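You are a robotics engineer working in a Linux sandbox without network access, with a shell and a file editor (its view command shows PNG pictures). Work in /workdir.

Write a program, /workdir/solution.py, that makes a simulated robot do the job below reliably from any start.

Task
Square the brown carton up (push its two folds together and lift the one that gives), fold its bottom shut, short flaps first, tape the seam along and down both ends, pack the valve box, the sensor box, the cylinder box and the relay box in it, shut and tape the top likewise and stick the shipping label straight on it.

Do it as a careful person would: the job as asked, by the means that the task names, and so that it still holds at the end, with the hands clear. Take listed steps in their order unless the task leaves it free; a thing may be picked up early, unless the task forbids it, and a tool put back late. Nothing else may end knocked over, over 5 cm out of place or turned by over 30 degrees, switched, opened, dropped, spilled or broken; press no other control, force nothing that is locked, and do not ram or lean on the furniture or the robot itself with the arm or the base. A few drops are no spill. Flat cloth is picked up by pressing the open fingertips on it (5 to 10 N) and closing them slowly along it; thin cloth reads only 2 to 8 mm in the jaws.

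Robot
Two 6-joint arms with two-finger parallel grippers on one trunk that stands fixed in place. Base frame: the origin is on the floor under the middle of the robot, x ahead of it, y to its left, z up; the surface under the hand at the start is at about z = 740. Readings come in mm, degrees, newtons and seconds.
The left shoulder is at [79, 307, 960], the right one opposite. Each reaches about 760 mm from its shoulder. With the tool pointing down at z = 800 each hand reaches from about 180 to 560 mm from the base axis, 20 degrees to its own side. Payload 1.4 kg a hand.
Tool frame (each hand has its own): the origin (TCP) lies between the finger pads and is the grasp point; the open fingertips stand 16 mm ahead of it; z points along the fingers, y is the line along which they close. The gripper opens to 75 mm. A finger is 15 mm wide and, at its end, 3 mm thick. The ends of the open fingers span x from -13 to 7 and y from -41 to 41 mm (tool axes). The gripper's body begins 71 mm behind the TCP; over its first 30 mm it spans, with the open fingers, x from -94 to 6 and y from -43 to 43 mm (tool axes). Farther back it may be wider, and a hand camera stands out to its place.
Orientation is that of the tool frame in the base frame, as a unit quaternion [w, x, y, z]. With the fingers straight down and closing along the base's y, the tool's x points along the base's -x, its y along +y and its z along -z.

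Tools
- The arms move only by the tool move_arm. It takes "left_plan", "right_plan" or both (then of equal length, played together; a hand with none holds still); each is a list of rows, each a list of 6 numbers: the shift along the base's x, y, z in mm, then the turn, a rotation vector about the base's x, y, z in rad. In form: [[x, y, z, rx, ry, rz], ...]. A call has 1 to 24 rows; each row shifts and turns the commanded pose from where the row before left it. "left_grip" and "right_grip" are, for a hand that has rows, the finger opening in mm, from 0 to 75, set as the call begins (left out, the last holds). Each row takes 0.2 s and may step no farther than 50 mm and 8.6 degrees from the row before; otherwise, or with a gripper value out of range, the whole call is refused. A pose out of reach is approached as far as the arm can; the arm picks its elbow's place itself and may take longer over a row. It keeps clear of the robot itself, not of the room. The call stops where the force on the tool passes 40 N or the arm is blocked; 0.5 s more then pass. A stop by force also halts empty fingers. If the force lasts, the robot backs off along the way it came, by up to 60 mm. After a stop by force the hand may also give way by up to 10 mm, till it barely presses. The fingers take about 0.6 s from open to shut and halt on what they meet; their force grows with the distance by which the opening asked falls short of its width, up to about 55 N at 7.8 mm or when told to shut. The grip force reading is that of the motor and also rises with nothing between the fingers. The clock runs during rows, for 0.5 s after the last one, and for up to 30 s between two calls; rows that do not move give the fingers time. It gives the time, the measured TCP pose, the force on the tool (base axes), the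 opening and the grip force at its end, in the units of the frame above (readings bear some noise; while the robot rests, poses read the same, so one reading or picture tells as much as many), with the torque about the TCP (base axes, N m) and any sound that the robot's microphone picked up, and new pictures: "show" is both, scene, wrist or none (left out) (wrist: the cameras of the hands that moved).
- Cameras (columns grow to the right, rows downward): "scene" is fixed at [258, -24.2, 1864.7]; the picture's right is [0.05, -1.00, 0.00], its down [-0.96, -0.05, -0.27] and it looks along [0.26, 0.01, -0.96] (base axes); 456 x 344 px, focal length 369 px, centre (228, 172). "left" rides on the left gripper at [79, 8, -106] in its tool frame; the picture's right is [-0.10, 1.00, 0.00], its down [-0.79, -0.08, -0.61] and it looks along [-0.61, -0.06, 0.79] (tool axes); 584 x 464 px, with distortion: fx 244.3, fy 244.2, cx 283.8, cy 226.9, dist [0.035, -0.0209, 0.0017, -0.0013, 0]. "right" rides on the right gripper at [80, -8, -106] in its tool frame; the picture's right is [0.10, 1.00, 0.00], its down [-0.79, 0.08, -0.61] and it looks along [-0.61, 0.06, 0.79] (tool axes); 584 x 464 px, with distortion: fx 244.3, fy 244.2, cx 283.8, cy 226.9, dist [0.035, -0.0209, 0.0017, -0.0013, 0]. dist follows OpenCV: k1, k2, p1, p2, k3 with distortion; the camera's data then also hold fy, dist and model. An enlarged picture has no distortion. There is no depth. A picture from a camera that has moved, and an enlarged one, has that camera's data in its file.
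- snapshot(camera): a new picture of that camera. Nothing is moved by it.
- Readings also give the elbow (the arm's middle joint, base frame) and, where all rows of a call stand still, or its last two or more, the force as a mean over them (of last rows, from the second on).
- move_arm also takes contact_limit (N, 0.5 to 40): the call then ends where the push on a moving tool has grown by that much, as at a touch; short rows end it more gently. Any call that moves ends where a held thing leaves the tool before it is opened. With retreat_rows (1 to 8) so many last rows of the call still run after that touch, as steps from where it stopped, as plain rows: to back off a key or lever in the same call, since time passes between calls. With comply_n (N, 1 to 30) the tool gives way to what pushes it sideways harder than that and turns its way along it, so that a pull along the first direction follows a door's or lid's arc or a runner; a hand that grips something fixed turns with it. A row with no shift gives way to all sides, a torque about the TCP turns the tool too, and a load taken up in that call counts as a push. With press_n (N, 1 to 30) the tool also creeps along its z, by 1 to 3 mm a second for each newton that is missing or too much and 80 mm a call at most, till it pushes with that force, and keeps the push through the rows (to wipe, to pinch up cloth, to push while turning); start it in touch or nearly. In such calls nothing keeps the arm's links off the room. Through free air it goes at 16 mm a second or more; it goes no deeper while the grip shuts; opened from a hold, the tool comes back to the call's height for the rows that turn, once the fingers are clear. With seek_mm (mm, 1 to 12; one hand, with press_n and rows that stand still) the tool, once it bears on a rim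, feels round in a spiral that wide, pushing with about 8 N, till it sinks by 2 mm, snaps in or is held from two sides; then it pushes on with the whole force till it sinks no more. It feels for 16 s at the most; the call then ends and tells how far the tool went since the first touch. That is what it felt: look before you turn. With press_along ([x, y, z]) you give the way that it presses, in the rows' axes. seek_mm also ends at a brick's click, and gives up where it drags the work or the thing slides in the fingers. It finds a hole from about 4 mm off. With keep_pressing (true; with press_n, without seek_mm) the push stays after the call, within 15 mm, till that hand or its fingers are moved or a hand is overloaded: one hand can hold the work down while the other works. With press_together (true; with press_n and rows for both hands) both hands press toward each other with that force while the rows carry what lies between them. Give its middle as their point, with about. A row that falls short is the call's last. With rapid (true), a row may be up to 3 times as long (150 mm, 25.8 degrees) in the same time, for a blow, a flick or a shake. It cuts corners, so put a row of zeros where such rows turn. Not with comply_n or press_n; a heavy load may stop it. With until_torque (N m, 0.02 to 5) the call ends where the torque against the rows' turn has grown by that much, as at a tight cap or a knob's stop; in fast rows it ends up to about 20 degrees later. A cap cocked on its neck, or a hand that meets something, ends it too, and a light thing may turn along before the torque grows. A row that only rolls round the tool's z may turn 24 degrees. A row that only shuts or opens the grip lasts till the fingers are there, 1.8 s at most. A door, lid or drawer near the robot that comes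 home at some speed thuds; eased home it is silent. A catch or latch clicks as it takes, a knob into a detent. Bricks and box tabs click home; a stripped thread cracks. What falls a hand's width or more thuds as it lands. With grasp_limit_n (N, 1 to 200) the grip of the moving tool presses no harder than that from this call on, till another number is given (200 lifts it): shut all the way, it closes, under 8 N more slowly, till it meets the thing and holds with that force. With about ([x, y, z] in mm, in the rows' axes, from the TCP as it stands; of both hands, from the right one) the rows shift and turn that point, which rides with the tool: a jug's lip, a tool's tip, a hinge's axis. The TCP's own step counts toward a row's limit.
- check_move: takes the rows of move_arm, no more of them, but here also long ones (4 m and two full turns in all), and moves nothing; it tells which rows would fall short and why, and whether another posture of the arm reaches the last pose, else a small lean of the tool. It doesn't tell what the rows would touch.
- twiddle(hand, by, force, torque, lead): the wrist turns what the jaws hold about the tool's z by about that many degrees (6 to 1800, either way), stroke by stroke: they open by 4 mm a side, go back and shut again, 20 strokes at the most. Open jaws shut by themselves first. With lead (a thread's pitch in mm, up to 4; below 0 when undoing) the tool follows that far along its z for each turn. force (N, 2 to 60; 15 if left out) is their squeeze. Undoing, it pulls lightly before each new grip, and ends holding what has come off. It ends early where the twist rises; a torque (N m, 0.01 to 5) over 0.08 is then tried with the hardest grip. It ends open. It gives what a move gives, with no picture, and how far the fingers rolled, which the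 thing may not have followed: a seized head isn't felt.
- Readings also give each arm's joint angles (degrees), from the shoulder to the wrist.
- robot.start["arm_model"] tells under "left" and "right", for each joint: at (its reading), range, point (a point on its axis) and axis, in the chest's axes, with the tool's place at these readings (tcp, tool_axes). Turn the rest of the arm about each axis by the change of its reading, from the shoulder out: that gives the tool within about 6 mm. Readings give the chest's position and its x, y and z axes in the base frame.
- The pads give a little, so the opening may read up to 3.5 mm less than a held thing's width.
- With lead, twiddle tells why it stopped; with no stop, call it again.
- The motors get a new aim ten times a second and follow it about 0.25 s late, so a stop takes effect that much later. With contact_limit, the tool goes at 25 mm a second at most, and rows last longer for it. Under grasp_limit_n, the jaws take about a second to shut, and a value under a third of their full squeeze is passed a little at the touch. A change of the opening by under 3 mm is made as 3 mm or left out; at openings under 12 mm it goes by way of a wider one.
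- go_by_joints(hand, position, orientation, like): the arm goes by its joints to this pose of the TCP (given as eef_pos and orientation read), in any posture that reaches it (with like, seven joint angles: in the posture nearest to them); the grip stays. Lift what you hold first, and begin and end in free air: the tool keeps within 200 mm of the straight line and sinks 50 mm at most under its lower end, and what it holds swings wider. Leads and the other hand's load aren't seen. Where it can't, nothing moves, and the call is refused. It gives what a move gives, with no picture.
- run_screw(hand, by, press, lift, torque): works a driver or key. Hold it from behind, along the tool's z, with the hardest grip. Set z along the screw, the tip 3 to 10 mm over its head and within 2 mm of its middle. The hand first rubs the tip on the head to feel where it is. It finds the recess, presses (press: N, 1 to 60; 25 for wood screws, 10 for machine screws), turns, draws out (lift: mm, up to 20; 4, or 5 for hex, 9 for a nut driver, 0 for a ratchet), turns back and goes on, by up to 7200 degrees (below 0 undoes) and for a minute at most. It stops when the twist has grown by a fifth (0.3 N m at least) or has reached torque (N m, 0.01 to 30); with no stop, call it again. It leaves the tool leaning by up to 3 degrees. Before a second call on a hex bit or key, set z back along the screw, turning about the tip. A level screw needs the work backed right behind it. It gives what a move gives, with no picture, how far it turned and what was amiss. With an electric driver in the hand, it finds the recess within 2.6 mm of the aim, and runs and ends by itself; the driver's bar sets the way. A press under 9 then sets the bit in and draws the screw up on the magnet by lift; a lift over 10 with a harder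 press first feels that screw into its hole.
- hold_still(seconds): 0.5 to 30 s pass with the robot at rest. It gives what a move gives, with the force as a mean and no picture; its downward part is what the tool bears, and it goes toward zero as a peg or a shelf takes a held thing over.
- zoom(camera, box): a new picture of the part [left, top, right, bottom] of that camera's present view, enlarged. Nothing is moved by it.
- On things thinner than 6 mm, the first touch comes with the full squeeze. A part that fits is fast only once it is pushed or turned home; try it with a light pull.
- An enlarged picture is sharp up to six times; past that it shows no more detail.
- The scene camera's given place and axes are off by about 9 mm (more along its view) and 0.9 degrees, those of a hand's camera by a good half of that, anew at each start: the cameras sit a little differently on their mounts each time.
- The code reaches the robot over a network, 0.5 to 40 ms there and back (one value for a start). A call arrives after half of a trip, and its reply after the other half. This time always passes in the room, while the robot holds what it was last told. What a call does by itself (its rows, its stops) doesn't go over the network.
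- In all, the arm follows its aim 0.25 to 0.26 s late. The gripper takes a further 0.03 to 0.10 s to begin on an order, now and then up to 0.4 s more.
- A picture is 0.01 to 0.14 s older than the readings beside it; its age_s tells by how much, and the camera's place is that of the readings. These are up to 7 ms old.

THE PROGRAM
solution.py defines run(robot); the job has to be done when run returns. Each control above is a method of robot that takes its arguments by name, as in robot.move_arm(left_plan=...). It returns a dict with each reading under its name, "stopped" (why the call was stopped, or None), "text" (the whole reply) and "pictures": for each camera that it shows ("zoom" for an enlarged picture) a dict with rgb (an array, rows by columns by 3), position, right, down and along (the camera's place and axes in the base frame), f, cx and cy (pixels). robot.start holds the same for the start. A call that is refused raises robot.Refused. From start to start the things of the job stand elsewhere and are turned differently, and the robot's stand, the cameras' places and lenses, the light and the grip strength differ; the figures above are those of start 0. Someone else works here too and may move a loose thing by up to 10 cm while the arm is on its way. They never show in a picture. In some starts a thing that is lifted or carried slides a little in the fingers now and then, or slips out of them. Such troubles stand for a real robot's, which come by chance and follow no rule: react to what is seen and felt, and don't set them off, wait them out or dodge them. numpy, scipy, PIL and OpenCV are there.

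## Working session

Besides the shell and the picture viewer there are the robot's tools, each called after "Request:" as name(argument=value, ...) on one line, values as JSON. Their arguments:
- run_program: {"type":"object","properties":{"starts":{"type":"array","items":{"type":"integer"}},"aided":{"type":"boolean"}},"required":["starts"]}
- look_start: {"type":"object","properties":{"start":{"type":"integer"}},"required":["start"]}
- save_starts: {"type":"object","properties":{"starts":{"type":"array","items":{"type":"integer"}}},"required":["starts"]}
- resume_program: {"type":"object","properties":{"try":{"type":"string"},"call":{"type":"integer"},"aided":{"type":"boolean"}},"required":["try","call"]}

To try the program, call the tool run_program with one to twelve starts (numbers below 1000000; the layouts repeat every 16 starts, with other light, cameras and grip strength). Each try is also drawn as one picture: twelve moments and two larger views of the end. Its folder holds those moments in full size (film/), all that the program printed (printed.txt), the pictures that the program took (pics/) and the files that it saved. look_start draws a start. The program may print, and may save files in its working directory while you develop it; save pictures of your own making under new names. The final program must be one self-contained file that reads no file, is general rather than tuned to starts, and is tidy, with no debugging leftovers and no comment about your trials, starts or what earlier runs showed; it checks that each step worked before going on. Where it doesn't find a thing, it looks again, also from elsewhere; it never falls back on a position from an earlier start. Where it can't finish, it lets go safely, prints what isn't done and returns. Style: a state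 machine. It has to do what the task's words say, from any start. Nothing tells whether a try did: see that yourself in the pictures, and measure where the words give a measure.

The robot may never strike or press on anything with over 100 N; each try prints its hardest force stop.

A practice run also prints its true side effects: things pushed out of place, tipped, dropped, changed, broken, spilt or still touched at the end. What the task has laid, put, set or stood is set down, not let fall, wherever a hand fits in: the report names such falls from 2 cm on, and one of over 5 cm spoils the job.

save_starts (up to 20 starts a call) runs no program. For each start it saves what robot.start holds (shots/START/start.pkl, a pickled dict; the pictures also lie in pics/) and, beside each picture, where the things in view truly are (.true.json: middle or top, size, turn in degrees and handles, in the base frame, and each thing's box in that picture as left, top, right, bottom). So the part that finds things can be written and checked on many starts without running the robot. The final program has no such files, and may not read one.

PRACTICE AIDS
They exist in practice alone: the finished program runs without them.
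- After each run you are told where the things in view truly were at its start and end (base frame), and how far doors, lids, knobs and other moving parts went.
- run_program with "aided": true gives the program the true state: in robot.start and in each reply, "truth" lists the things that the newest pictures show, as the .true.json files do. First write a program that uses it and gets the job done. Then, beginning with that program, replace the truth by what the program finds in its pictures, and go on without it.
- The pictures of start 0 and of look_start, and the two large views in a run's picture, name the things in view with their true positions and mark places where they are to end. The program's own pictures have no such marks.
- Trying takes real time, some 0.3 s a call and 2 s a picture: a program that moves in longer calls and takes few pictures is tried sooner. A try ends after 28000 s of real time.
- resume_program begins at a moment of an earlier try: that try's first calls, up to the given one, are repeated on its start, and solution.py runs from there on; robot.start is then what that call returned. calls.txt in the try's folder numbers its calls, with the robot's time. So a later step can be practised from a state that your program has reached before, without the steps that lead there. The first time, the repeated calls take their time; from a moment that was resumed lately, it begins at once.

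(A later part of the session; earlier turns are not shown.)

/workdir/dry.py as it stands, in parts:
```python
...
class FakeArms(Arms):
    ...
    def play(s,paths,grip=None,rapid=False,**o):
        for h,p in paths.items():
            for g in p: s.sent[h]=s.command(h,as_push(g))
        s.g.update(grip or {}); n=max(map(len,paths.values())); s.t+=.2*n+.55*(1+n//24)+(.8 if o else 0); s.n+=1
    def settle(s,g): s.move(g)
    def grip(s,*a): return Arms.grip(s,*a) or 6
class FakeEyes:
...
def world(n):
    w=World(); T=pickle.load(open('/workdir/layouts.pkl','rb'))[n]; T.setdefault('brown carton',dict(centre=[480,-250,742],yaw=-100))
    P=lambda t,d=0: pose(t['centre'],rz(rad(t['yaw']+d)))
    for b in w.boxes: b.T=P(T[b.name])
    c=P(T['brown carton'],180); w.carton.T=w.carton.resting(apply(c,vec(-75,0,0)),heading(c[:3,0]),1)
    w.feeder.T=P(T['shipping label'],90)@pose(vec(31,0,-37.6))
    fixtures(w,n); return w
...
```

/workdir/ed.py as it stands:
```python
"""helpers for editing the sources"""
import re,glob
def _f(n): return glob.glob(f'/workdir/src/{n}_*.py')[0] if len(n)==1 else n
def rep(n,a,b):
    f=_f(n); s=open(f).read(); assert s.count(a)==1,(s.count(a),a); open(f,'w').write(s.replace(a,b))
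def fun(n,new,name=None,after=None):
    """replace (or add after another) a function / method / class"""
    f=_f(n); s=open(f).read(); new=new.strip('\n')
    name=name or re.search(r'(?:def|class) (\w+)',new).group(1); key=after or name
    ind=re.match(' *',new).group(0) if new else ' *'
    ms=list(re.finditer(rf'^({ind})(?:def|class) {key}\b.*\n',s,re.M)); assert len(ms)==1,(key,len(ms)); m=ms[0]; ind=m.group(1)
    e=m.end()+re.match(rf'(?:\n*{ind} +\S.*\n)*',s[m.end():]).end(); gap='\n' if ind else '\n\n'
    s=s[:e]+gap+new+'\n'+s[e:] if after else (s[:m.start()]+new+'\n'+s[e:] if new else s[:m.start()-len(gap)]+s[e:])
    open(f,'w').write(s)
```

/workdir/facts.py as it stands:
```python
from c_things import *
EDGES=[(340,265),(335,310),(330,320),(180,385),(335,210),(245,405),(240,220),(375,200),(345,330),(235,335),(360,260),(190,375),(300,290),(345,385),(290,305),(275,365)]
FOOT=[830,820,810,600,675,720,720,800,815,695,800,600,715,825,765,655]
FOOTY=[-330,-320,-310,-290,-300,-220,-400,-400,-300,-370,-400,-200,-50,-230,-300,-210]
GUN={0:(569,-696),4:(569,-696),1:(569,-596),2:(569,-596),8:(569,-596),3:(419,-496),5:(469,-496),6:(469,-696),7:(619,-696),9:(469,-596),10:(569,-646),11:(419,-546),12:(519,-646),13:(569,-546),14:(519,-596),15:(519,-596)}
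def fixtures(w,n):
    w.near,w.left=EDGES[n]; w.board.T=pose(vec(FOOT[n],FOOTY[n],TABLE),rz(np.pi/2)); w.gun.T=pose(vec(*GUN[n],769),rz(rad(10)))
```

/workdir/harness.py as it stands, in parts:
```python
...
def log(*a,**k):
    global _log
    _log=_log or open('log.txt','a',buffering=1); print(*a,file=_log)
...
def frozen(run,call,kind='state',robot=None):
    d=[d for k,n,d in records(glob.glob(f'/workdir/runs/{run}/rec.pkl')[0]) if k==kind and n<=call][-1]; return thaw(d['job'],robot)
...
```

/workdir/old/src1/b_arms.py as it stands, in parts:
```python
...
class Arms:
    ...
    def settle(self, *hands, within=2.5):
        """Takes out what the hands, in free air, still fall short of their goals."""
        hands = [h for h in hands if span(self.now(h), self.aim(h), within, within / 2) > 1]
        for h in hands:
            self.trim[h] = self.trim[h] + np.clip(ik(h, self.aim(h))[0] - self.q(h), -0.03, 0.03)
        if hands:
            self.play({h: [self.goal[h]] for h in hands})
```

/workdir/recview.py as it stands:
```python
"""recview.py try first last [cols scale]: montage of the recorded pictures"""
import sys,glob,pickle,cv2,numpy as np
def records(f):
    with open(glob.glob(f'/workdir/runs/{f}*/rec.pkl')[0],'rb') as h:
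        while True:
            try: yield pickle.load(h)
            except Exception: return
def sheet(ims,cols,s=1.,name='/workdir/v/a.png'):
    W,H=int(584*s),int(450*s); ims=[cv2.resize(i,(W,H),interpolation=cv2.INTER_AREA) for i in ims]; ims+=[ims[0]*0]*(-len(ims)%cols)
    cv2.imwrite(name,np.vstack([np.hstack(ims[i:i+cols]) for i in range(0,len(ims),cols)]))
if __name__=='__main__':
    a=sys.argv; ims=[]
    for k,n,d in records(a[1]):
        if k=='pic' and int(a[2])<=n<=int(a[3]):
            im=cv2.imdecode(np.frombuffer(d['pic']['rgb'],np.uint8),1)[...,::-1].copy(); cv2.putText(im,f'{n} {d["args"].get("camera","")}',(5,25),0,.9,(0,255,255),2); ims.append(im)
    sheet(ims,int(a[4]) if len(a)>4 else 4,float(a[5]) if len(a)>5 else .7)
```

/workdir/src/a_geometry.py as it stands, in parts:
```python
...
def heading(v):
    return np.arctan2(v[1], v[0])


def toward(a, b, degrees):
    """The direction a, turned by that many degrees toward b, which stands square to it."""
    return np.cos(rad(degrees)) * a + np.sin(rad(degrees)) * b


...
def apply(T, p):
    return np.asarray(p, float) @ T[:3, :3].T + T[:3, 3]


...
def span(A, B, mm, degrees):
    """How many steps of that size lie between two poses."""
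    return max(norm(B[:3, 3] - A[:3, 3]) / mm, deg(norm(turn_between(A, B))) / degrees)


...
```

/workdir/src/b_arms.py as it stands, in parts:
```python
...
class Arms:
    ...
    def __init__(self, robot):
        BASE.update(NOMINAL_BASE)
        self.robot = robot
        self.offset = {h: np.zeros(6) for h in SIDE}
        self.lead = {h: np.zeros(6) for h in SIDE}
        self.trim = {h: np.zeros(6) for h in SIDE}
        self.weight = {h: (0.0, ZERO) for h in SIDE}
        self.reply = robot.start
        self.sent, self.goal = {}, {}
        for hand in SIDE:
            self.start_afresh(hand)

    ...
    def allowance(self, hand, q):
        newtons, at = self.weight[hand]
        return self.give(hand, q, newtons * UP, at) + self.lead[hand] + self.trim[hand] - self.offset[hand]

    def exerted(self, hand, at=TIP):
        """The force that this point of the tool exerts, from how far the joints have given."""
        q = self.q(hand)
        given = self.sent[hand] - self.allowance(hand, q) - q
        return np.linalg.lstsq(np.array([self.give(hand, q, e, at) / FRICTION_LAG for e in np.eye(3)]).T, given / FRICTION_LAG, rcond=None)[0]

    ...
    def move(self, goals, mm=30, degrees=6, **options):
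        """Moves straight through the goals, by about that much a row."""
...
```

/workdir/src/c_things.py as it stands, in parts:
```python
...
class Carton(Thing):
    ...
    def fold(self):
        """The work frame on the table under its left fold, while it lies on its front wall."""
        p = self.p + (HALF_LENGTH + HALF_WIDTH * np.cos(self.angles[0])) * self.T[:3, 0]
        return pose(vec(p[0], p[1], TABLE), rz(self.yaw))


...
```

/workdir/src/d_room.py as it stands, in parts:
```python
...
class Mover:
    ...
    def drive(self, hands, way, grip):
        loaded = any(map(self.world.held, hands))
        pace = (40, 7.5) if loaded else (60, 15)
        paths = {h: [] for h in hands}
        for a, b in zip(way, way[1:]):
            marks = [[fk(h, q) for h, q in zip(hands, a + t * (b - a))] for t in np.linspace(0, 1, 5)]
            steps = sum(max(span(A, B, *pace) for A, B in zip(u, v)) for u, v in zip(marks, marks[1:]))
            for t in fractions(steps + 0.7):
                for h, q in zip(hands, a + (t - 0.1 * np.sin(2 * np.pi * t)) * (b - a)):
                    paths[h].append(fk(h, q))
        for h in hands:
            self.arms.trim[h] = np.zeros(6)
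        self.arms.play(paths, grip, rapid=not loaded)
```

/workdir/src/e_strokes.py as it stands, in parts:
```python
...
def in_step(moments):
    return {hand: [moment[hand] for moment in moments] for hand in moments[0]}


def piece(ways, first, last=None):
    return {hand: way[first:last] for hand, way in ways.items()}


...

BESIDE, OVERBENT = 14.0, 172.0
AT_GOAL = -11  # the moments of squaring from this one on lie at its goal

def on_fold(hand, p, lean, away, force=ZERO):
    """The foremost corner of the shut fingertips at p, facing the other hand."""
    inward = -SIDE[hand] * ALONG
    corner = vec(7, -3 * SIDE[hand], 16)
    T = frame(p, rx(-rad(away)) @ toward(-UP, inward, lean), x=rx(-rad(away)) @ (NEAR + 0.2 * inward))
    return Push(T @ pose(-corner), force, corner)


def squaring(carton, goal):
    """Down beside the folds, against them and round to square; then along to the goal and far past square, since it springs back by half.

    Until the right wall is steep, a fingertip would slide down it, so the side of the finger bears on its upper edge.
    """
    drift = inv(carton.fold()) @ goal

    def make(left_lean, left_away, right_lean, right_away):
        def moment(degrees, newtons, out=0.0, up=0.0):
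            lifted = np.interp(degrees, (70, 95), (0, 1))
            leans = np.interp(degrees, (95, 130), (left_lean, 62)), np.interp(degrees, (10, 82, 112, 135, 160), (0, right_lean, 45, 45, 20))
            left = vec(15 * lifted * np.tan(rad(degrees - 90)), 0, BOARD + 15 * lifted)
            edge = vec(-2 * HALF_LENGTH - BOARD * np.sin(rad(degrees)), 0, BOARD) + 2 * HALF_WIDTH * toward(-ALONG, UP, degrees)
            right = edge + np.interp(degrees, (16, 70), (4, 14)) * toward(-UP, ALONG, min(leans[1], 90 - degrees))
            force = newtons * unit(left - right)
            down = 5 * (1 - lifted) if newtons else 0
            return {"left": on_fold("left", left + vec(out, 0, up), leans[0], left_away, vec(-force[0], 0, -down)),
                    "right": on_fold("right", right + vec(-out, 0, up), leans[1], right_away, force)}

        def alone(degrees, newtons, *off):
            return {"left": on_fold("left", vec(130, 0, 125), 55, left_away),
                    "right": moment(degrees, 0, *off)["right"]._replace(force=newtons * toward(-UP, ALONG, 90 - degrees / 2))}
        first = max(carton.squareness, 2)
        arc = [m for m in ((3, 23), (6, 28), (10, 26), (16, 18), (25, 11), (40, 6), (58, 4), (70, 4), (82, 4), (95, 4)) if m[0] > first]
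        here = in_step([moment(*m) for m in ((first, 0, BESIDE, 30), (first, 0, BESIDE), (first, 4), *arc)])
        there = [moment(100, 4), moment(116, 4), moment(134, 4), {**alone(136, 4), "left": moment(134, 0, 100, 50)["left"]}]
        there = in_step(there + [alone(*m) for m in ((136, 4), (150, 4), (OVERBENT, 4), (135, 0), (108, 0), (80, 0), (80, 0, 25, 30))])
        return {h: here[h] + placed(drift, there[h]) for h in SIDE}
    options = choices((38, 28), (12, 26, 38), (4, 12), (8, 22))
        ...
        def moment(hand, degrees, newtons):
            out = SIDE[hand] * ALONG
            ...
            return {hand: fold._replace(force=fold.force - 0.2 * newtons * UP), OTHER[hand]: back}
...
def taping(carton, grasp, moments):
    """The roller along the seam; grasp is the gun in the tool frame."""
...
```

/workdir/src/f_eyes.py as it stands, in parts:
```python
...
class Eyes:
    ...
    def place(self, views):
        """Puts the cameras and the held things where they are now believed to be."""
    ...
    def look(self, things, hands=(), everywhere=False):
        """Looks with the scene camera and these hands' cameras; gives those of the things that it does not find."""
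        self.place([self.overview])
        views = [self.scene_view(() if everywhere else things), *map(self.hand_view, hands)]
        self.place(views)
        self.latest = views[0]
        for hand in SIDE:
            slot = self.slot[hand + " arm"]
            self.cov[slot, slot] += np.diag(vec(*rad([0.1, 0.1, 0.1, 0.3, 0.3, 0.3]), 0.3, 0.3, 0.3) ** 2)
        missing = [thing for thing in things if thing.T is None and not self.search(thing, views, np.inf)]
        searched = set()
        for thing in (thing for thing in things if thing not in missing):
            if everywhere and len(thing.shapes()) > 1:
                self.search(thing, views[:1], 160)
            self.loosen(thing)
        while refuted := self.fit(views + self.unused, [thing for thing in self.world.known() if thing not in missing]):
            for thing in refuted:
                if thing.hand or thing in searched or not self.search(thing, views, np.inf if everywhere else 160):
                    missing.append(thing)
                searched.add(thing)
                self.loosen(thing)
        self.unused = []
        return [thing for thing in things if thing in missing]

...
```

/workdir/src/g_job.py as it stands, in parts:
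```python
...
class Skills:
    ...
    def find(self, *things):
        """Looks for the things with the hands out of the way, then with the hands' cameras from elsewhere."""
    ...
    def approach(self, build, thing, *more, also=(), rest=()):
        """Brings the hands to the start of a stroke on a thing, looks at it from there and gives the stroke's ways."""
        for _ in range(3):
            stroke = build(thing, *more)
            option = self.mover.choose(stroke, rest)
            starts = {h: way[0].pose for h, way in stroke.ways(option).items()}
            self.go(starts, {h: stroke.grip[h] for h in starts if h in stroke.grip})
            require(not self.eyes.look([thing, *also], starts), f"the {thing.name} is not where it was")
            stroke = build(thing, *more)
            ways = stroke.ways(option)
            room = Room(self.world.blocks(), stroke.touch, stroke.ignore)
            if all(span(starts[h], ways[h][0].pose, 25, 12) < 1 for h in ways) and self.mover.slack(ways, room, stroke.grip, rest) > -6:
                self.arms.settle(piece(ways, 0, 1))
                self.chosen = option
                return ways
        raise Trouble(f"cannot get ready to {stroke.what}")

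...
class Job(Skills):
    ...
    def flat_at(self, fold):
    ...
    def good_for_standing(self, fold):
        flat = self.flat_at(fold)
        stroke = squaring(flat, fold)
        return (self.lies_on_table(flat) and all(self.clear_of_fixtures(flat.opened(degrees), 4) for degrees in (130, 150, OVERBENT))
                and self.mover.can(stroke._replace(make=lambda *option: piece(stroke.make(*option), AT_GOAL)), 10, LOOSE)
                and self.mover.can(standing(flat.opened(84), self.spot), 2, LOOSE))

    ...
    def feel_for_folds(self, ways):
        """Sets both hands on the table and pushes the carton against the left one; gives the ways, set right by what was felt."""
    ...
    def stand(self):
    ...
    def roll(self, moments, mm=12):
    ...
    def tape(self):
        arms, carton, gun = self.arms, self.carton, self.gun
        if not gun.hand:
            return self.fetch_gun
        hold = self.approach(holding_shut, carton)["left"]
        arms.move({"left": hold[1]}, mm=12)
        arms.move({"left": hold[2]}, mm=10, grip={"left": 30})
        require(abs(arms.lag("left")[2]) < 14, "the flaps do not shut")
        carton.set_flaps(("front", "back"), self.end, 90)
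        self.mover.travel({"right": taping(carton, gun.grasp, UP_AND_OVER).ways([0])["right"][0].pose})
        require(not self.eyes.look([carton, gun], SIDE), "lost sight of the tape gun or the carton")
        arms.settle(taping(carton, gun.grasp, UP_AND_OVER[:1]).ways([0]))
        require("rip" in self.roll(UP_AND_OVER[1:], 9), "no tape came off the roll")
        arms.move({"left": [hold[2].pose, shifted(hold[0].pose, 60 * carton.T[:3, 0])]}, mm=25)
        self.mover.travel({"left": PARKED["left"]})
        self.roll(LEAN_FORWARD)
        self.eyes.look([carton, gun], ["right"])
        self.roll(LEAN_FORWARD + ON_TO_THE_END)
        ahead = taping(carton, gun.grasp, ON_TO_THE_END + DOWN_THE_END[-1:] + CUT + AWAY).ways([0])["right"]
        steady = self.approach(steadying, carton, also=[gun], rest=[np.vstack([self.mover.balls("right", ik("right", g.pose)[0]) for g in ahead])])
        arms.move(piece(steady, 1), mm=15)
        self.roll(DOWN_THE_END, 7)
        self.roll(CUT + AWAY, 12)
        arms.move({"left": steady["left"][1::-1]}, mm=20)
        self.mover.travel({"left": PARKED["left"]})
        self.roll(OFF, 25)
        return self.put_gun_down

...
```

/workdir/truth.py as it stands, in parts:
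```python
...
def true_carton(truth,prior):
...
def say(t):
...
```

```bash
cd /workdir && ./lg 059_start1 | sed -n '/= \[[0-9]*\] square/,$p' | head -24 | cut -c1-260; ./lg 059_start9 44 70 | grep -v settle | cut -c1-200
```

```text
== [31] square t51 wall43 pics9
 [32] approach t55 L lag[-3 2 -2] F[0 0 0] g0.0 R lag[-4 0 -1] F[0 0 0] g0.0 | (463,-254,746) y95 roll90 sq2 
 [35] look lr cpu0.4 carton (461,-256,746) y94 roll90 sq2 err [-1.9 -1.7 0.2] [0 0 -0.5] 388/392;
 [36] settle t57 L lag[3 -3 5] F[0 0 0] g0.0 R lag[-1 -2 -1] F[0 0 -1] g0.0 
 [37] feel_for_folds t58 L lag[7 -5 1] F[0 0 -4] g0.0 R lag[5 -3 2] F[0 0 -3] g0.0 
 [38] feel_for_folds t59 R lag[7 -1 3] F[1 0 1] g0.0 
 [39] feel_for_folds t60 L lag[0 1 -2] F[0 -3 -5] g0.0 R lag[8 0 4] F[0 4 2] g0.0 | (462,-237,746) y94 roll90 sq2 
 [41] square t68 L lag[8 -3 9] F[0 -3 1] g0.0 R lag[8 -7 3] F[1 2 0] g0.0 | (453,-149,821) y97 roll90 sq96 
 [43] !move_arm: stopped in row 7 (right hand): the force on the tool passed its limit at 40 N (the readings are from after the stop); the commanded pose is now the measured one
 [43] square t76 L lag[0 0 0] F[0 0 0] g0.0 R lag[0 0 0] F[0 0 0] g0.0 | (456,-49,797) y93 roll90 sq134 
!! square: the arm was stopped (stopped in row 7 (right hand): the force on the tool passed its limit at 40 N (the readings are from after the stop); the commanded pose is now the measured one)
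 [44] back_off t77 L lag[3 0 3] F[0 0 1] g0.0 | (456,-50,798) y93 roll90 sq133 
 [45] back_off t79 R lag[4 3 5] F[0 0 0] g0.0 | (453,-71,818) y91 roll90 sq98 
 [46] park t82 L lag[1 0 -1] F[0 0 0] g0.0 R lag[-1 1 2] F[0 0 1] g0.0 | (454,-85,818) y91 roll90 sq87 
 refuted carton 35/355
 search carton 0.48 (504,-70,746) y179 roll90 sq2 
 [47] look cpu0.9 carton (503,-69,746) y180 roll90 sq2 err [49.7 16.4 -72.3] [0.2 -0.2 89.3] 240/354; tape gun (566,-600,769) y9 err ? 187/187; valve box (457,204,758) y39 err [0.2 2.5 -0.1] [0.1 0.1 4.3] 51/52; sensor box (519,140,754) y-147 err [1.4 1.4 0] [
== [47] square t82 wall65 pics13
!! square: no clear way to square the carton
 [48] park t83 L lag[-1 1 0] F[0 0 -1] g0.0 R lag[-1 0 0] F[0 0 0] g0.0 
 [49] look cpu0.2 carton (503,-68,746) y180 roll90 sq2 err [49.7 16.5 -72.3] [0.2 -0.2 89.3] 240/355; tape gun (566,-600,769) y9 err ? 187/187; valve box (457,205,758) y40 err [0 2.7 0] [0.1 0.1 4.8] 51/52; sensor box (520,141,754) y-147 err [1.6 1.5 0] [0.1 0
== [49] square t83 wall67 pics14
== [49] end t83 wall67 pics14
 [44] approach t70 L lag[-1 -1 -2] F[0 0 0] g0.0 R lag[6 -2 3] F[0 0 1] g0.0 | (444,-249,746) y94 roll90 sq2 
 [47] look lr cpu0.4 carton (442,-250,747) y93 roll90 sq2 err [-2.4 -0.8 0.4] [-0.1 0 -0.2] 390/391;
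 [49] feel_for_folds t72 L lag[6 -5 2] F[1 -1 -4] g0.0 R lag[-2 2 0] F[0 0 -4] g0.0 
 [50] feel_for_folds t73 R lag[2 1 4] F[0 0 2] g0.0 
 [51] feel_for_folds t74 L lag[1 2 -2] F[1 -4 -5] g0.0 R lag[-4 0 1] F[-1 4 0] g0.0 | (444,-232,746) y94 roll90 sq2 
 [53] square t83 L lag[8 0 11] F[1 -3 0] g0.0 R lag[-2 -8 -2] F[0 1 1] g0.0 | (436,-145,820) y97 roll91 sq97 
 [56] square t95 L lag[0 2 1] F[0 0 0] g0.0 R lag[-5 1 -2] F[-1 0 -1] g0.0 | (454,-71,800) y93 roll90 sq132 
 [57] park t97 L lag[1 1 1] F[0 0 -1] g0.0 R lag[1 0 0] F[0 0 1] g0.0 | (455,-115,818) y94 roll90 sq94 
 search carton 0.76 (456,-110,818) y97 roll90 sq90 
 [58] look cpu1.3 carton (454,-116,818) y94 roll90 sq92 err [-1.6 -0.7 0.4] [0 -0.3 0.2] 280/284;
== [58] square t97 wall78 pics15
== [58] stand t97 wall78 pics15
 [59] approach t103 L lag[0 0 0] F[0 0 1] g43.7 | (455,-116,818) y94 roll90 sq93 
 [61] look l cpu0.3 carton (454,-117,818) y94 roll90 sq93 err [-0.7 -1.4 -0.1] [0.1 0.3 0.6] 281/321;
 [63] stand t105 L lag[-1 1 0] F[-1 1 0] g43.7 
 [64] grip t106 L lag[-5 6 -14] F[-1 0 -2] g2.5 | (454,-118,822) y94 roll92 sq92 bb-10
 [66] stand t112 L lag[-7 4 -2] F[-1 0 0] g2.5 | (433,-120,867) y120 roll-180 sq84 
 [67] grip t114 L lag[-5 2 2] F[-1 1 1] g33.6 | (433,-120,866) y120 roll-180 sq84 
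 [68] stand t115 L lag[-4 3 5] F[0 0 1] g33.6 
 [69] park t118 L lag[0 2 1] F[0 1 -3] g33.6 | (433,-119,866) y120 roll-180 sq84 
 search carton 0.59 (432,-118,867) y120 roll180 sq93 
 [70] look cpu0.6 carton (431,-122,867) y120 roll180 sq85 err [-2.4 -2.6 0.8] [0.2 -0.1 0.1] 366/366;
== [70] stand t118 wall95 pics18
== [70] fold_short_flaps t118 wall95 pics18
```

```bash
cd /workdir && export OMP_NUM_THREADS=1 && ls runs/059_start1/film; python - <<'E'
import glob,cv2,numpy as np
from recview import sheet
f=sorted(glob.glob('runs/059_start1/film/*.png'))[-5:-1]
sheet([cv2.imread(x) for x in f],2,1.)
from harness import *
for r,n in (('059_start1',31),('059_start9',43),('059_start5',10)):
    j=frozen(r,n); print(r,'open',j.open_spot[:3,3],deg(heading(j.open_spot[:3,0])),'flat',j.flat_spot[:3,3],[say(b) for b in j.world.boxes],say(j.world.feeder))
E
./lg 059_start5 14 26 | cut -c1-200
```

```text
00_0s.png
01_5s.png
02_10s.png
03_27s.png
04_33s.png
05_44s.png
06_49s.png
07_57s.png
08_66s.png
09_82s.png
10_82s.png
11_83s.png
059_start1 open [450. -70. 740.] 92.0 flat [447.7 -72.1 740. ] ['(458,203,758) y36', '(519,139,754) y-149', '(611,169,756) y90', '(401,262,757) y61'] (699,8,777) y-1
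059_start9 open [435. -70. 740.] 92.0 flat [431.2 -65.8 740. ] ['(430,137,757) y-180', '(279,169,754) y60', '(400,229,756) y179', '(550,120,757) y84'] (655,3,778) y-12
059_start5 open [ 450. -110.  740.] 92.0 flat [431.9 -46.6 740. ] ['(465,109,758) y30', '(298,194,754) y-6', '(306,257,756) y0', '(393,333,757) y59'] (600,106,777) y-0
 [14] settle t33 L lag[1 -1 0] F[0 0 -1] g0.0 R lag[3 -2 3] F[-1 0 3] g0.0 
 [15] feel_for_folds t34 L lag[3 -4 2] F[1 -2 -5] g0.0 R lag[2 0 0] F[0 0 -4] g0.0 
 [16] feel_for_folds t35 R lag[4 -1 4] F[0 0 2] g0.0 
 [17] feel_for_folds t36 L lag[3 2 -1] F[0 -3 -5] g0.0 R lag[1 -2 2] F[0 4 0] g0.0 | (417,-210,746) y85 roll90 sq2 
 [19] square t45 L lag[10 -1 11] F[0 -3 1] g0.0 R lag[5 -8 3] F[-1 0 2] g0.0 | (420,-123,821) y86 roll90 sq97 
 [22] square t58 L lag[1 -2 3] F[1 -1 0] g0.0 R lag[-2 0 0] F[0 0 0] g0.0 | (482,-97,799) y91 roll90 sq133 
 [23] park t60 L lag[-1 0 -1] F[0 0 -1] g0.0 R lag[0 -2 0] F[0 0 0] g0.0 | ?
 search carton 0.75 (468,-146,818) y82 roll90 sq90 
 [24] look cpu1.3 carton (472,-146,818) y85 roll90 sq87 err ? 288/288;
== [24] square t60 wall66 pics9
== [24] stand t60 wall66 pics9
 [25] approach t66 L lag[-1 -1 -1] F[-3 3 1] g44.5 | (470,-144,819) y85 roll90 sq88 
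```

View /workdir/v/a.png

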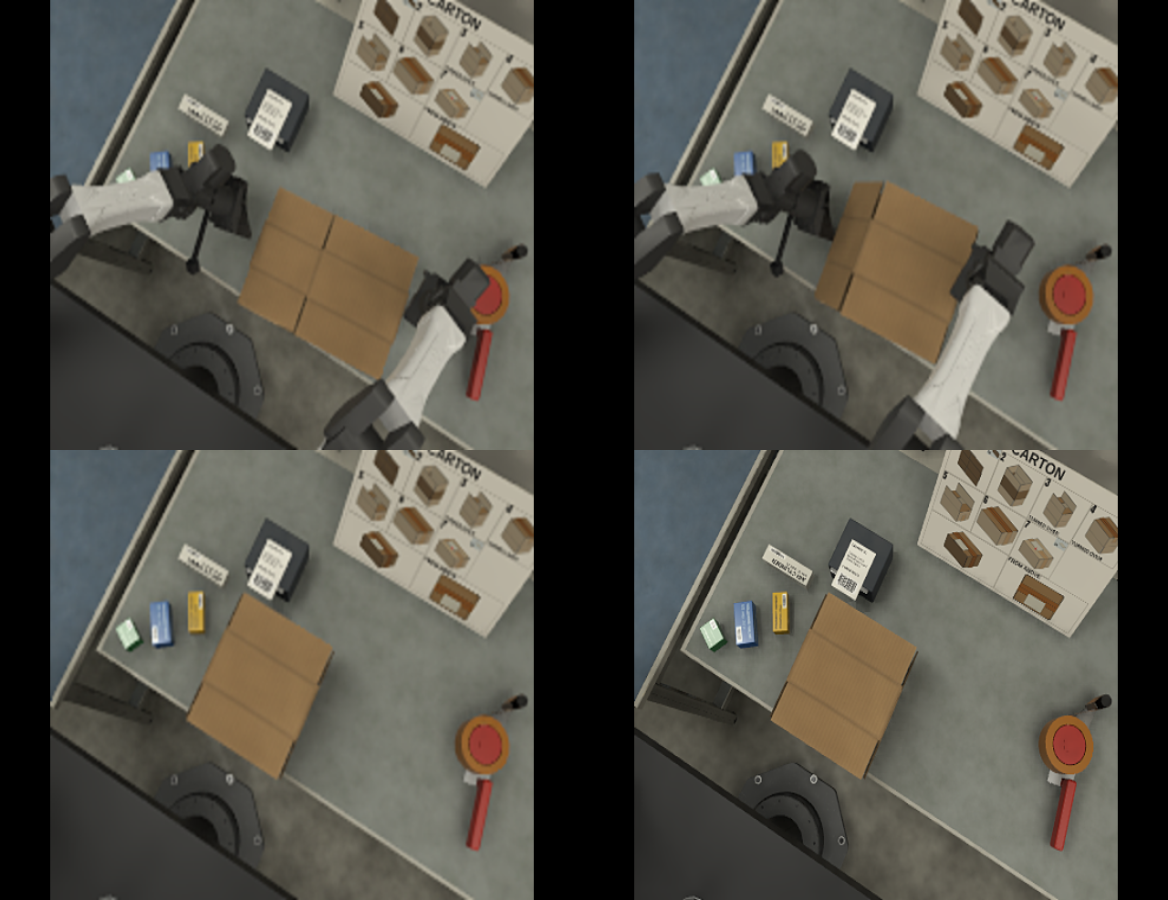

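```bash
cd /workdir && export OMP_NUM_THREADS=1 && python - <<'E'
from ed import *
# no trim; rest before pictures
rep('b','''        self.trim = {h: np.zeros(6) for h in SIDE}
''','')
rep('b'," + self.lead[hand] + self.trim[hand] - self.offset[hand]"," + self.lead[hand] - self.offset[hand]")
fun('b','''
    def settle(self):
        """Lets the arms creep to rest."""
        self.reply = self.robot.hold_still(seconds=0.5)
''')
rep('d','''        for h in hands:
            self.arms.trim[h] = np.zeros(6)
''','')
rep('f','''        self.place([self.overview])
        views = [self.scene_view''','''        if hands:
            self.arms.settle()
        self.place([self.overview])
        views = [self.scene_view''')
rep('g','''                self.arms.settle(piece(ways, 0, 1))
''','''                if any(span(starts[h], ways[h][0].pose, 6, 3) > 1 for h in ways):
                    self.arms.move(piece(ways, 0, 1))
''')
rep('g','''        arms.settle(taping(carton, gun.grasp, UP_AND_OVER[:1]).ways([0]))
''','''        self.roll(UP_AND_OVER[:1])
''')
rep('dry.py',"    def settle(s,g): s.move(g)\n","")
E
cat > solution.py <<'E'
import sys; sys.path.insert(0,'/workdir')
from harness import *
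def first(j):
    A=j.arms
    def square():
        ways = j.feel_for_folds(j.approach(squaring, j.carton, j.open_spot))
        A.move(piece(ways, 2, AT_GOAL), mm=10, degrees=4)
        for a,b in ((-11,-10),(-10,-8),(-8,-6),(-6,-5),(-5,-4),(-4,None)):
            A.move(piece(ways,a,b), mm=14, degrees=5)
            c=true_carton(A.robot.truth,j.carton)
            if c: log('fold',(inv(j.open_spot)@c.fold())[:3,3],'tips',[apply(inv(c.fold()),A.tip(h)) for h in SIDE])
        raise Stop
    square.__name__='square'; j.state=square
def run(robot): play(robot,resume=('059_start9',43),first=first)
E
grep -n "== .* square" runs/059_start9/log.txt
```

```text
55:== [43] square t66 wall54 pics11
67:== [58] square t97 wall78 pics15
```

Request:
resume_program(try="059_start9", call=43, aided=true)

```text
start 9: the program ran to its end; ended at 69 s after 1 calls; force stops 0; side effects: none; picture: runs/060_start9/film.png
truly, at the start (base frame, mm): brown carton middle [477.0, -153.0, 742.0], turned -82.0 degrees; valve box middle [434.0, 100.0, 758.0], turned -24.0 degrees; brown carton inside top [433.0, -159.0, 818.0], turned -82.0 degrees; sensor box middle [338.0, -15.0, 754.0], turned 172.0 degrees; cylinder box middle [312.0, 83.0, 756.0], turned 41.0 degrees; relay box middle [551.0, 118.0, 757.0], turned -96.0 degrees; shipping label middle [624.0, 10.0, 815.0], turned -102.0 degrees; brown carton front bottom flap middle [389.0, -165.0, 742.0], turned to 0.0 degrees (shut 90.0, open 0.0); brown carton left bottom flap middle [388.0, -130.0, 748.0], turned to 0.0 degrees (shut 90.0, open 0.0); brown carton back bottom flap middle [410.0, -314.0, 751.0], turned to 0.0 degrees (shut 90.0, open 0.0); brown carton left wall middle [472.0, -118.0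, 748.0], turned to 2.0 degrees (shut 90.0, open 0.0); brown carton back wall middle [498.0, -302.0, 751.0], turned to 178.0 degrees (shut 90.0, open 0.0); brown carton front top flap middle [565.0, -141.0, 742.0], turned to 0.0 degrees (shut 90.0, open 0.0); brown carton left top flap middle [556.0, -107.0, 748.0], turned to 0.0 degrees (shut 90.0, open 0.0); brown carton back top flap middle [586.0, -289.0, 751.0], turned to 0.0 degrees (shut 90.0, open 0.0); label feeder middle [655.0, 3.0, 777.0], turned -102.0 degrees
truly, at the end (base frame, mm): brown carton middle [440.0, -174.0, 742.0], turned -86.0 degrees; valve box middle [432.0, 135.0, 758.0], turned 0.0 degrees; brown carton inside top [395.0, -177.0, 818.0], turned -86.0 degrees; sensor box middle [281.0, 168.0, 754.0], turned 60.0 degrees; cylinder box middle [403.0, 226.0, 756.0], turned 179.0 degrees; relay box middle [551.0, 118.0, 757.0], turned -96.0 degrees; shipping label middle [624.0, 10.0, 815.0], turned -102.0 degrees; brown carton right wall middle [451.0, -359.0, 744.0], turned to 2.0 degrees (shut 90.0, open 0.0); brown carton left wall middle [437.0, -139.0, 748.0], turned to 2.0 degrees (shut 90.0, open 0.0); brown carton left top flap middle [522.0, -134.0, 748.0], turned to 0.0 degrees (shut 90.0, open 0.0); brown carton back wall middle [449.0, -324.0, 751.0], turned to 178.0 degrees (shut 90.0, open 0.0); brown carton right bottom flap middle [367.0, -364.0, 744.0], turned to 0.0 degrees (shut 90.0, open 0.0); brown carton left bottom flap middle [352.0, -144.0, 748.0], turned to 0.0 degrees (shut 90.0, open 0.0); red tape gun middle [469.0, -596.0, 769.0], turned 10.0 degrees; brown carton back top flap middle [538.0, -318.0, 751.0], turned to 0.0 degrees (shut 90.0, open 0.0);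 brown carton back bottom flap middle [360.0, -329.0, 751.0], turned to 0.0 degrees (shut 90.0, open 0.0)
truly, parts that move: brown carton front bottom flap turns from 90 (shut) to 0 (open) degrees: 0 at the start, 0 to 0.1 on the way, 0.1 at the end; brown carton left bottom flap turns from 90 (shut) to 0 (open) degrees: 0 at the start, 0 to 0 on the way, 0 at the end; brown carton back bottom flap turns from 90 (shut) to 0 (open) degrees: 0 at the start, 0 to 0 on the way, 0 at the end; brown carton left wall turns from 90 (shut) to 0 (open) degrees: 2 at the start, 2 to 2 on the way, 2 at the end; brown carton back wall turns from 90 (shut) to 0 (open) degrees: 178 at the start, 178 to 178 on the way, 178 at the end; brown carton front top flap turns from 90 (shut) to 0 (open) degrees: 0 at the start, 0 to 0 on the way, 0 at the end; brown carton left top flap turns from 90 (shut) to 0 (open) degrees: 0 at the start, 0 to 0 on the way, 0 at the end; brown carton back top flap turns from 90 (shut) to 0 (open) degrees: 0 at the start, 0 to 0 on the way, 0 at the end
CRASH
```

```bash
cd /workdir && ./lg $(ls runs | tail -1) | cut -c1-220
```

```text
 [44] approach t69 L lag[-4 2 -4] F[0 0 0] g0.0 R lag[1 -1 0] F[0 0 1] g0.0 | (444,-249,746) y94 roll90 sq2 
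Traceback (most recent call last):
 File "/workdir/harness.py", line 110, in play
 job.run()
 ~~~~~~~^^
 File "/workdir/src/g_job.py", line 173, in run
 self.state = self.state()
 ~~~~~~~~~~^^
 File "solution.py", line 6, in square
 ways = j.feel_for_folds(j.approach(squaring, j.carton, j.open_spot))
 ~~~~~~~~~~^^^^^^^^^^^^^^^^^^^^^^^^^^^^^^^^^
 File "/workdir/src/g_job.py", line 62, in approach
 require(not self.eyes.look([thing, *also], starts), f"the {thing.name} is not where it was")
 ~~~~~~~~~~~~~~^^^^^^^^^^^^^^^^^^^^^^^^
 File "/workdir/harness.py", line 60, in logged
 R=s.robot; things=list(things); t0=time.process_time(); R.dump('look',dict(job=freeze(R.job),things=[t.name for t in things],hands=list(hands),a=a,k=k,state=R.job.state.__name__))
 ~~~~~~^^^^^^^
 File "/workdir/harness.py", line 49, in freeze
 def freeze(o): b=io.BytesIO(); P(b).dump((o,dict(BASE))); return b.getvalue()
 ~~~~~~~~~^^^^^^^^^^^^^^^^
AttributeError: Can't get local object 'first.<locals>.square'

== [44] end t69 wall2 pics0
```

```bash
cd /workdir && cat > solution.py <<'E'
import sys; sys.path.insert(0,'/workdir')
from harness import *
def first(j):
    A=j.arms
    ways = j.feel_for_folds(j.approach(squaring, j.carton, j.open_spot))
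    A.move(piece(ways, 2, AT_GOAL), mm=10, degrees=4)
    for a,b in ((-11,-10),(-10,-8),(-8,-6),(-6,-5),(-5,-4),(-4,None)):
        A.move(piece(ways,a,b), mm=14, degrees=5)
        c=true_carton(A.robot.truth,j.carton)
        if c: log('fold',(inv(j.open_spot)@c.fold())[:3,3],'tips',[apply(inv(c.fold()),A.tip(h)) for h in SIDE])
    raise Stop
def run(robot): play(robot,resume=('059_start9',43),first=first)
E
```

```text
(no output)
```

Request:
resume_program(try="059_start9", call=43, aided=true)

```text
start 9: the program ran to its end; ended at 97 s after 16 calls; force stops 0; side effects: pk carton back is still touched; picture: runs/061_start9/film.png
truly, at the start (base frame, mm): brown carton middle [477.0, -153.0, 742.0], turned -82.0 degrees; valve box middle [434.0, 100.0, 758.0], turned -24.0 degrees; brown carton inside top [433.0, -159.0, 818.0], turned -82.0 degrees; sensor box middle [338.0, -15.0, 754.0], turned 172.0 degrees; cylinder box middle [312.0, 83.0, 756.0], turned 41.0 degrees; relay box middle [551.0, 118.0, 757.0], turned -96.0 degrees; shipping label middle [624.0, 10.0, 815.0], turned -102.0 degrees; brown carton front bottom flap middle [389.0, -165.0, 742.0], turned to 0.0 degrees (shut 90.0, open 0.0); brown carton left bottom flap middle [388.0, -130.0, 748.0], turned to 0.0 degrees (shut 90.0, open 0.0); brown carton back bottom flap middle [410.0, -314.0, 751.0], turned to 0.0 degrees (shut 90.0, open 0.0); brown carton left wall middle [472.0, -118.0, 748.0], turned to 2.0 degrees (shut 90.0, open 0.0); brown carton back wall middle [498.0, -302.0, 751.0], turned to 178.0 degrees (shut 90.0, open 0.0); brown carton front top flap middle [565.0, -141.0, 742.0], turned to 0.0 degrees (shut 90.0, open 0.0); brown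 carton left top flap middle [556.0, -107.0, 748.0], turned to 0.0 degrees (shut 90.0, open 0.0); brown carton back top flap middle [586.0, -289.0, 751.0], turned to 0.0 degrees (shut 90.0, open 0.0); label feeder middle [655.0, 3.0, 777.0], turned -102.0 degrees
truly, at the end (base frame, mm): brown carton middle [458.0, -121.0, 742.0], turned -87.0 degrees; valve box middle [432.0, 135.0, 758.0], turned 0.0 degrees; brown carton inside top [413.0, -123.0, 818.0], turned -87.0 degrees; sensor box middle [281.0, 168.0, 754.0], turned 60.0 degrees; cylinder box middle [403.0, 226.0, 756.0], turned 179.0 degrees; relay box middle [551.0, 118.0, 757.0], turned -96.0 degrees; shipping label middle [624.0, 10.0, 815.0], turned -102.0 degrees; brown carton left wall middle [451.0, 39.0, 800.0], turned to 130.1 degrees (shut 90.0, open 0.0); brown carton back wall middle [454.0, -24.0, 860.0], turned to 49.9 degrees (shut 90.0, open 0.0); brown carton left bottom flap middle [366.0, 35.0, 800.0], turned to -0.0 degrees (shut 90.0, open 0.0); brown carton back bottom flap middle [365.0, -28.0, 860.0], turned to 0.0 degrees (shut 90.0, open 0.0); brown carton left top flap middle [536.0, 42.0, 800.0], turned to 1.1 degrees (shut 90.0, open 0.0); brown carton back top flap middle [542.0, -20.0, 860.0], turned to -0.3 degrees (shut 90.0, open 0.0); brown carton right wall middle [461.0, -183.0, 802.0], turned to 130.1 degrees (shut 90.0, open 0.0); brown carton right bottom flap middle [376.0, -187.0, 802.0], turned to 0.0 degrees (shut 90.0, open 0.0); brown carton right top flap middle [546.0, -180.0, 802.0], turned to -0.0 degrees (shut 90.0, open 0.0)
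truly, parts that move: brown carton front bottom flap turns from 90 (shut) to 0 (open) degrees: 0 at the start, 0 to 0.3 on the way, 0.3 at the end; brown carton left bottom flap turns from 90 (shut) to 0 (open) degrees: 0 at the start, 0 to 0 on the way, -0 at the end; brown carton back bottom flap turns from 90 (shut) to 0 (open) degrees: 0 at the start, 0 to 0 on the way, 0 at the end; brown carton left wall turns from 90 (shut) to 0 (open) degrees: 2 at the start, 2 to 135.1 on the way, 130.1 at the end; brown carton back wall turns from 90 (shut) to 0 (open) degrees: 178 at the start, 45 to 178 on the way, 49.9 at the end; brown carton front top flap turns from 90 (shut) to 0 (open) degrees: 0 at the start, 0 to 0.1 on the way, 0.1 at the end; brown carton left top flap turns from 90 (shut) to 0 (open) degrees: 0 at the start, 0 to 2.8 on the way, 1.1 at the end; brown carton back top flap turns from 90 (shut) to 0 (open) degrees: 0 at the start, -0.3 to 0 on the way, -0.3 at the end
```

```bash
cd /workdir && ./lg $(ls runs | tail -1) | cut -c1-220
```

```text
 [44] approach t69 L lag[-3 0 -3] F[0 0 -1] g0.0 R lag[3 0 2] F[0 0 1] g0.0 | (444,-249,746) y94 roll90 sq2 
 [48] look lr cpu0.5 carton (442,-250,746) y93 roll90 sq2 err [-2.2 -0.8 0.2] [-0.1 0 -0.2] 375/375;
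 [49] feel_for_folds t72 L lag[2 -3 1] F[0 -1 -4] g0.0 R lag[2 -1 0] F[0 0 -4] g0.0 
 [50] feel_for_folds t73 R lag[6 0 5] F[0 0 2] g0.0 
 [51] feel_for_folds t74 L lag[1 2 -1] F[0 -4 -5] g0.0 R lag[4 -1 4] F[0 4 1] g0.0 | (445,-233,746) y93 roll90 sq2 
 [53] first t83 L lag[7 0 9] F[0 -2 1] g0.0 R lag[5 -8 1] F[0 2 0] g0.0 | (438,-146,822) y96 roll90 sq98 
 [54] first t84 L lag[0 6 -2] F[0 -1 2] g0.0 R lag[3 -6 1] F[0 2 0] g0.0 | (444,-164,825) y92 roll90 sq108 
fold [-7.8 -6 0] tips [array([7.6, -0.9, 17.8]), array([-189 , 2.7, 136.9])]
 [55] first t86 L lag[4 -1 9] F[0 -2 1] g0.0 R lag[4 -4 -5] F[0 4 -4] g0.0 | (443,-123,806) y91 roll90 sq135 lt3
fold [3.9 -6.3 0] tips [array([13.5, 3.5, 6.7]), array([-131 , 2.1, 106.2])]
 [56] first t89 L lag[1 3 0] F[0 2 0] g0.0 R lag[4 -1 4] F[0 0 -2] g0.0 | (441,-116,797) y92 roll90 sq135 
fold [11.1 -4.2 0] tips [array([117.8, -2.8, 122.2]), array([-137.4, 1.9, 93.7])]
 [57] first t90 L lag[1 2 0] F[0 1 0] g0.0 R lag[-2 0 -20] F[1 4 -11] g0.0 | (446,-96,796) y92 roll90 sq135 
fold [31.1 -9.5 0] tips [array([98.6, 3 , 122]), array([-138.6, 1.8, 91.8])]
 [58] first t92 L lag[1 2 0] F[0 1 0] g0.0 R lag[-12 -10 -64] F[4 10 -31] g0.0 | (456,-68,796) y93 roll90 sq135 
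fold [58.7 -20.4 0] tips [array([71.2, 13.7, 122]), array([-139.2, 2.9, 87.6])]
 [59] first t97 L lag[0 3 0] F[0 1 0] g0.0 R lag[0 -1 3] F[0 0 1] g0.0 | (456,-72,801) y93 roll90 sq130 
fold [58.6 -20.2 0] tips [array([71.1, 12.9, 122.5]), array([-335.6, 17.1, 167.2])]
== [59] end t97 wall29 pics3
```

```bash
cd /workdir && export OMP_NUM_THREADS=1 && python - <<'E'
from ed import *
rep('e','''BESIDE, OVERBENT = 14.0, 172.0
AT_GOAL = -11  # the moments of squaring from this one on lie at its goal''','''BESIDE, OVERBENT = 14.0, 134.0
AT_GOAL, LETTING_BACK = -7, -4  # the moments of squaring with which its last two parts begin''')
rep('e','''
        def alone(degrees, newtons, *off):
            return {"left": on_fold("left", vec(130, 0, 125), 55, left_away),
                    "right": moment(degrees, 0, *off)["right"]._replace(force=newtons * toward(-UP, ALONG, 90 - degrees / 2))}
''','')
rep('e','''        there = [moment(100, 4), moment(116, 4), moment(134, 4), {**alone(136, 4), "left": moment(134, 0, 100, 50)["left"]}]
        there = in_step(there + [alone(*m) for m in ((136, 4), (150, 4), (OVERBENT, 4), (135, 0), (108, 0), (80, 0), (80, 0, 25, 30))])
''','''        there = in_step([moment(*m) for m in ((100, 4), (116, 4), (OVERBENT, 4), (116, 1), (100, 0), (90, 0, 20), (90, 0, 35, 30))])
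''')
rep('e',"and far past square, since it springs back by half.","and far past square, since it springs back.")
rep('g',"for degrees in (130, 150, OVERBENT))","for degrees in (100, OVERBENT))")
E
cat > solution.py <<'E'
import sys; sys.path.insert(0,'/workdir')
from harness import *
def first(j):
    A=j.arms
    def wait(s):
        A.reply=A.robot.hold_still(seconds=s); A.robot.snapshot(camera='scene'); log('t',A.reply['time'],say(true_carton(A.robot.truth,j.carton)),[A.exerted(h).round() for h in SIDE])
    ways = j.feel_for_folds(j.approach(squaring, j.carton, j.open_spot))
    A.move(piece(ways, 2, AT_GOAL), mm=10, degrees=4)
    A.move(piece(ways,AT_GOAL,LETTING_BACK), mm=14, degrees=5)
    for k in range(3): wait(4)
    A.move(piece(ways,LETTING_BACK), mm=14, degrees=5)
    for s in (1,2,4,8): wait(s)
    opened = j.flat_at(j.open_spot).opened(84)
    j.carton.T, j.carton.angles = opened.T, opened.angles
    j.find(j.carton); j.stand(); wait(10)
    ways = j.approach(folding_short_flaps, j.carton)
    A.move(piece(ways,1,7),mm=10)
    for k in range(3): wait(10)
    A.move(piece(ways,7,11),mm=10)
    for s in (1,2,4,8,16): wait(s)
    raise Stop
def run(robot): play(robot,resume=('059_start9',43),first=first)
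E
```

```text
(no output)
```

Request:
resume_program(try="059_start9", call=43, aided=true)

```text
start 9: the program ran to its end; ended at 233 s after 65 calls; force stops 0; side effects: none; picture: runs/062_start9/film.png
truly, at the start (base frame, mm): brown carton middle [477.0, -153.0, 742.0], turned -82.0 degrees; valve box middle [434.0, 100.0, 758.0], turned -24.0 degrees; brown carton inside top [433.0, -159.0, 818.0], turned -82.0 degrees; sensor box middle [338.0, -15.0, 754.0], turned 172.0 degrees; cylinder box middle [312.0, 83.0, 756.0], turned 41.0 degrees; relay box middle [551.0, 118.0, 757.0], turned -96.0 degrees; shipping label middle [624.0, 10.0, 815.0], turned -102.0 degrees; brown carton front bottom flap middle [389.0, -165.0, 742.0], turned to 0.0 degrees (shut 90.0, open 0.0); brown carton left bottom flap middle [388.0, -130.0, 748.0], turned to 0.0 degrees (shut 90.0, open 0.0); brown carton back bottom flap middle [410.0, -314.0, 751.0], turned to 0.0 degrees (shut 90.0, open 0.0); brown carton left wall middle [472.0, -118.0, 748.0], turned to 2.0 degrees (shut 90.0, open 0.0); brown carton back wall middle [498.0, -302.0, 751.0], turned to 178.0 degrees (shut 90.0, open 0.0); brown carton front top flap middle [565.0, -141.0, 742.0], turned to 0.0 degrees (shut 90.0, open 0.0); brown carton left top flap middle [556.0, -107.0, 748.0], turned to 0.0 degrees (shut 90.0, open 0.0); brown carton back top flap middle [586.0, -289.0, 751.0], turned to 0.0 degrees (shut 90.0, open 0.0); label feeder middle [655.0, 3.0, 777.0], turned -102.0 degrees
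truly, at the end (base frame, mm): brown carton middle [349.0, -130.0, 866.0], turned -60.0 degrees; valve box middle [432.0, 135.0, 758.0], turned 0.0 degrees; brown carton inside top [416.0, -92.0, 911.0], turned -60.0 degrees; sensor box middle [281.0, 168.0, 754.0], turned 60.0 degrees; relay box middle [551.0, 118.0, 757.0], turned -96.0 degrees; shipping label middle [624.0, 10.0, 815.0], turned -102.0 degrees; brown carton left bottom flap middle [379.0, -30.0, 922.0], turned to 77.5 degrees (shut 90.0, open 0.0); brown carton right bottom flap middle [472.0, -192.0, 951.0], turned to 0.0 degrees (shut 90.0, open 0.0); brown carton right wall middle [472.0, -192.0, 866.0], turned to 88.0 degrees (shut 90.0, open 0.0); brown carton left wall middle [362.0, 3.0, 866.0], turned to 88.0 degrees (shut 90.0, open 0.0); brown carton front bottom flap middle [349.0, -130.0, 955.0], turned to 1.1 degrees (shut 90.0, open 0.0); brown carton right top flap middle [472.0, -192.0, 782.0], turned to 0.0 degrees (shut 90.0, open 0.0); brown carton back bottom flap middle [484.0, -59.0, 955.0], turned to 1.1 degrees (shut 90.0, open 0.0); brown carton back wall middle [485.0, -59.0, 866.0], turned to 92.0 degrees (shut 90.0, open 0.0); brown carton left top flap middle [362.0, 2.0, 782.0], turned to 1.2 degrees (shut 90.0, open 0.0); brown carton front top flap middle [349.0, -130.0, 778.0], turned to 1.0 degrees (shut 90.0, open 0.0)
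truly, parts that move: brown carton front bottom flap turns from 90 (shut) to 0 (open) degrees: 0 at the start, 0 to 1.2 on the way, 1.1 at the end; brown carton left bottom flap turns from 90 (shut) to 0 (open) degrees: 0 at the start, 0 to 128.5 on the way, 77.5 at the end; brown carton back bottom flap turns from 90 (shut) to 0 (open) degrees: 0 at the start, -10.3 to 1.1 on the way, 1.1 at the end; brown carton left wall turns from 90 (shut) to 0 (open) degrees: 2 at the start, 2 to 135 on the way, 88 at the end; brown carton back wall turns from 90 (shut) to 0 (open) degrees: 178 at the start, 45 to 178 on the way, 92 at the end; brown carton front top flap turns from 90 (shut) to 0 (open) degrees: 0 at the start, 0 to 1 on the way, 1 at the end; brown carton left top flap turns from 90 (shut) to 0 (open) degrees: 0 at the start, 0 to 3.1 on the way, 1.2 at the end; brown carton back top flap turns from 90 (shut) to 0 (open) degrees: 0 at the start, -0.6 to 0 on the way, -0.5 at the end
```

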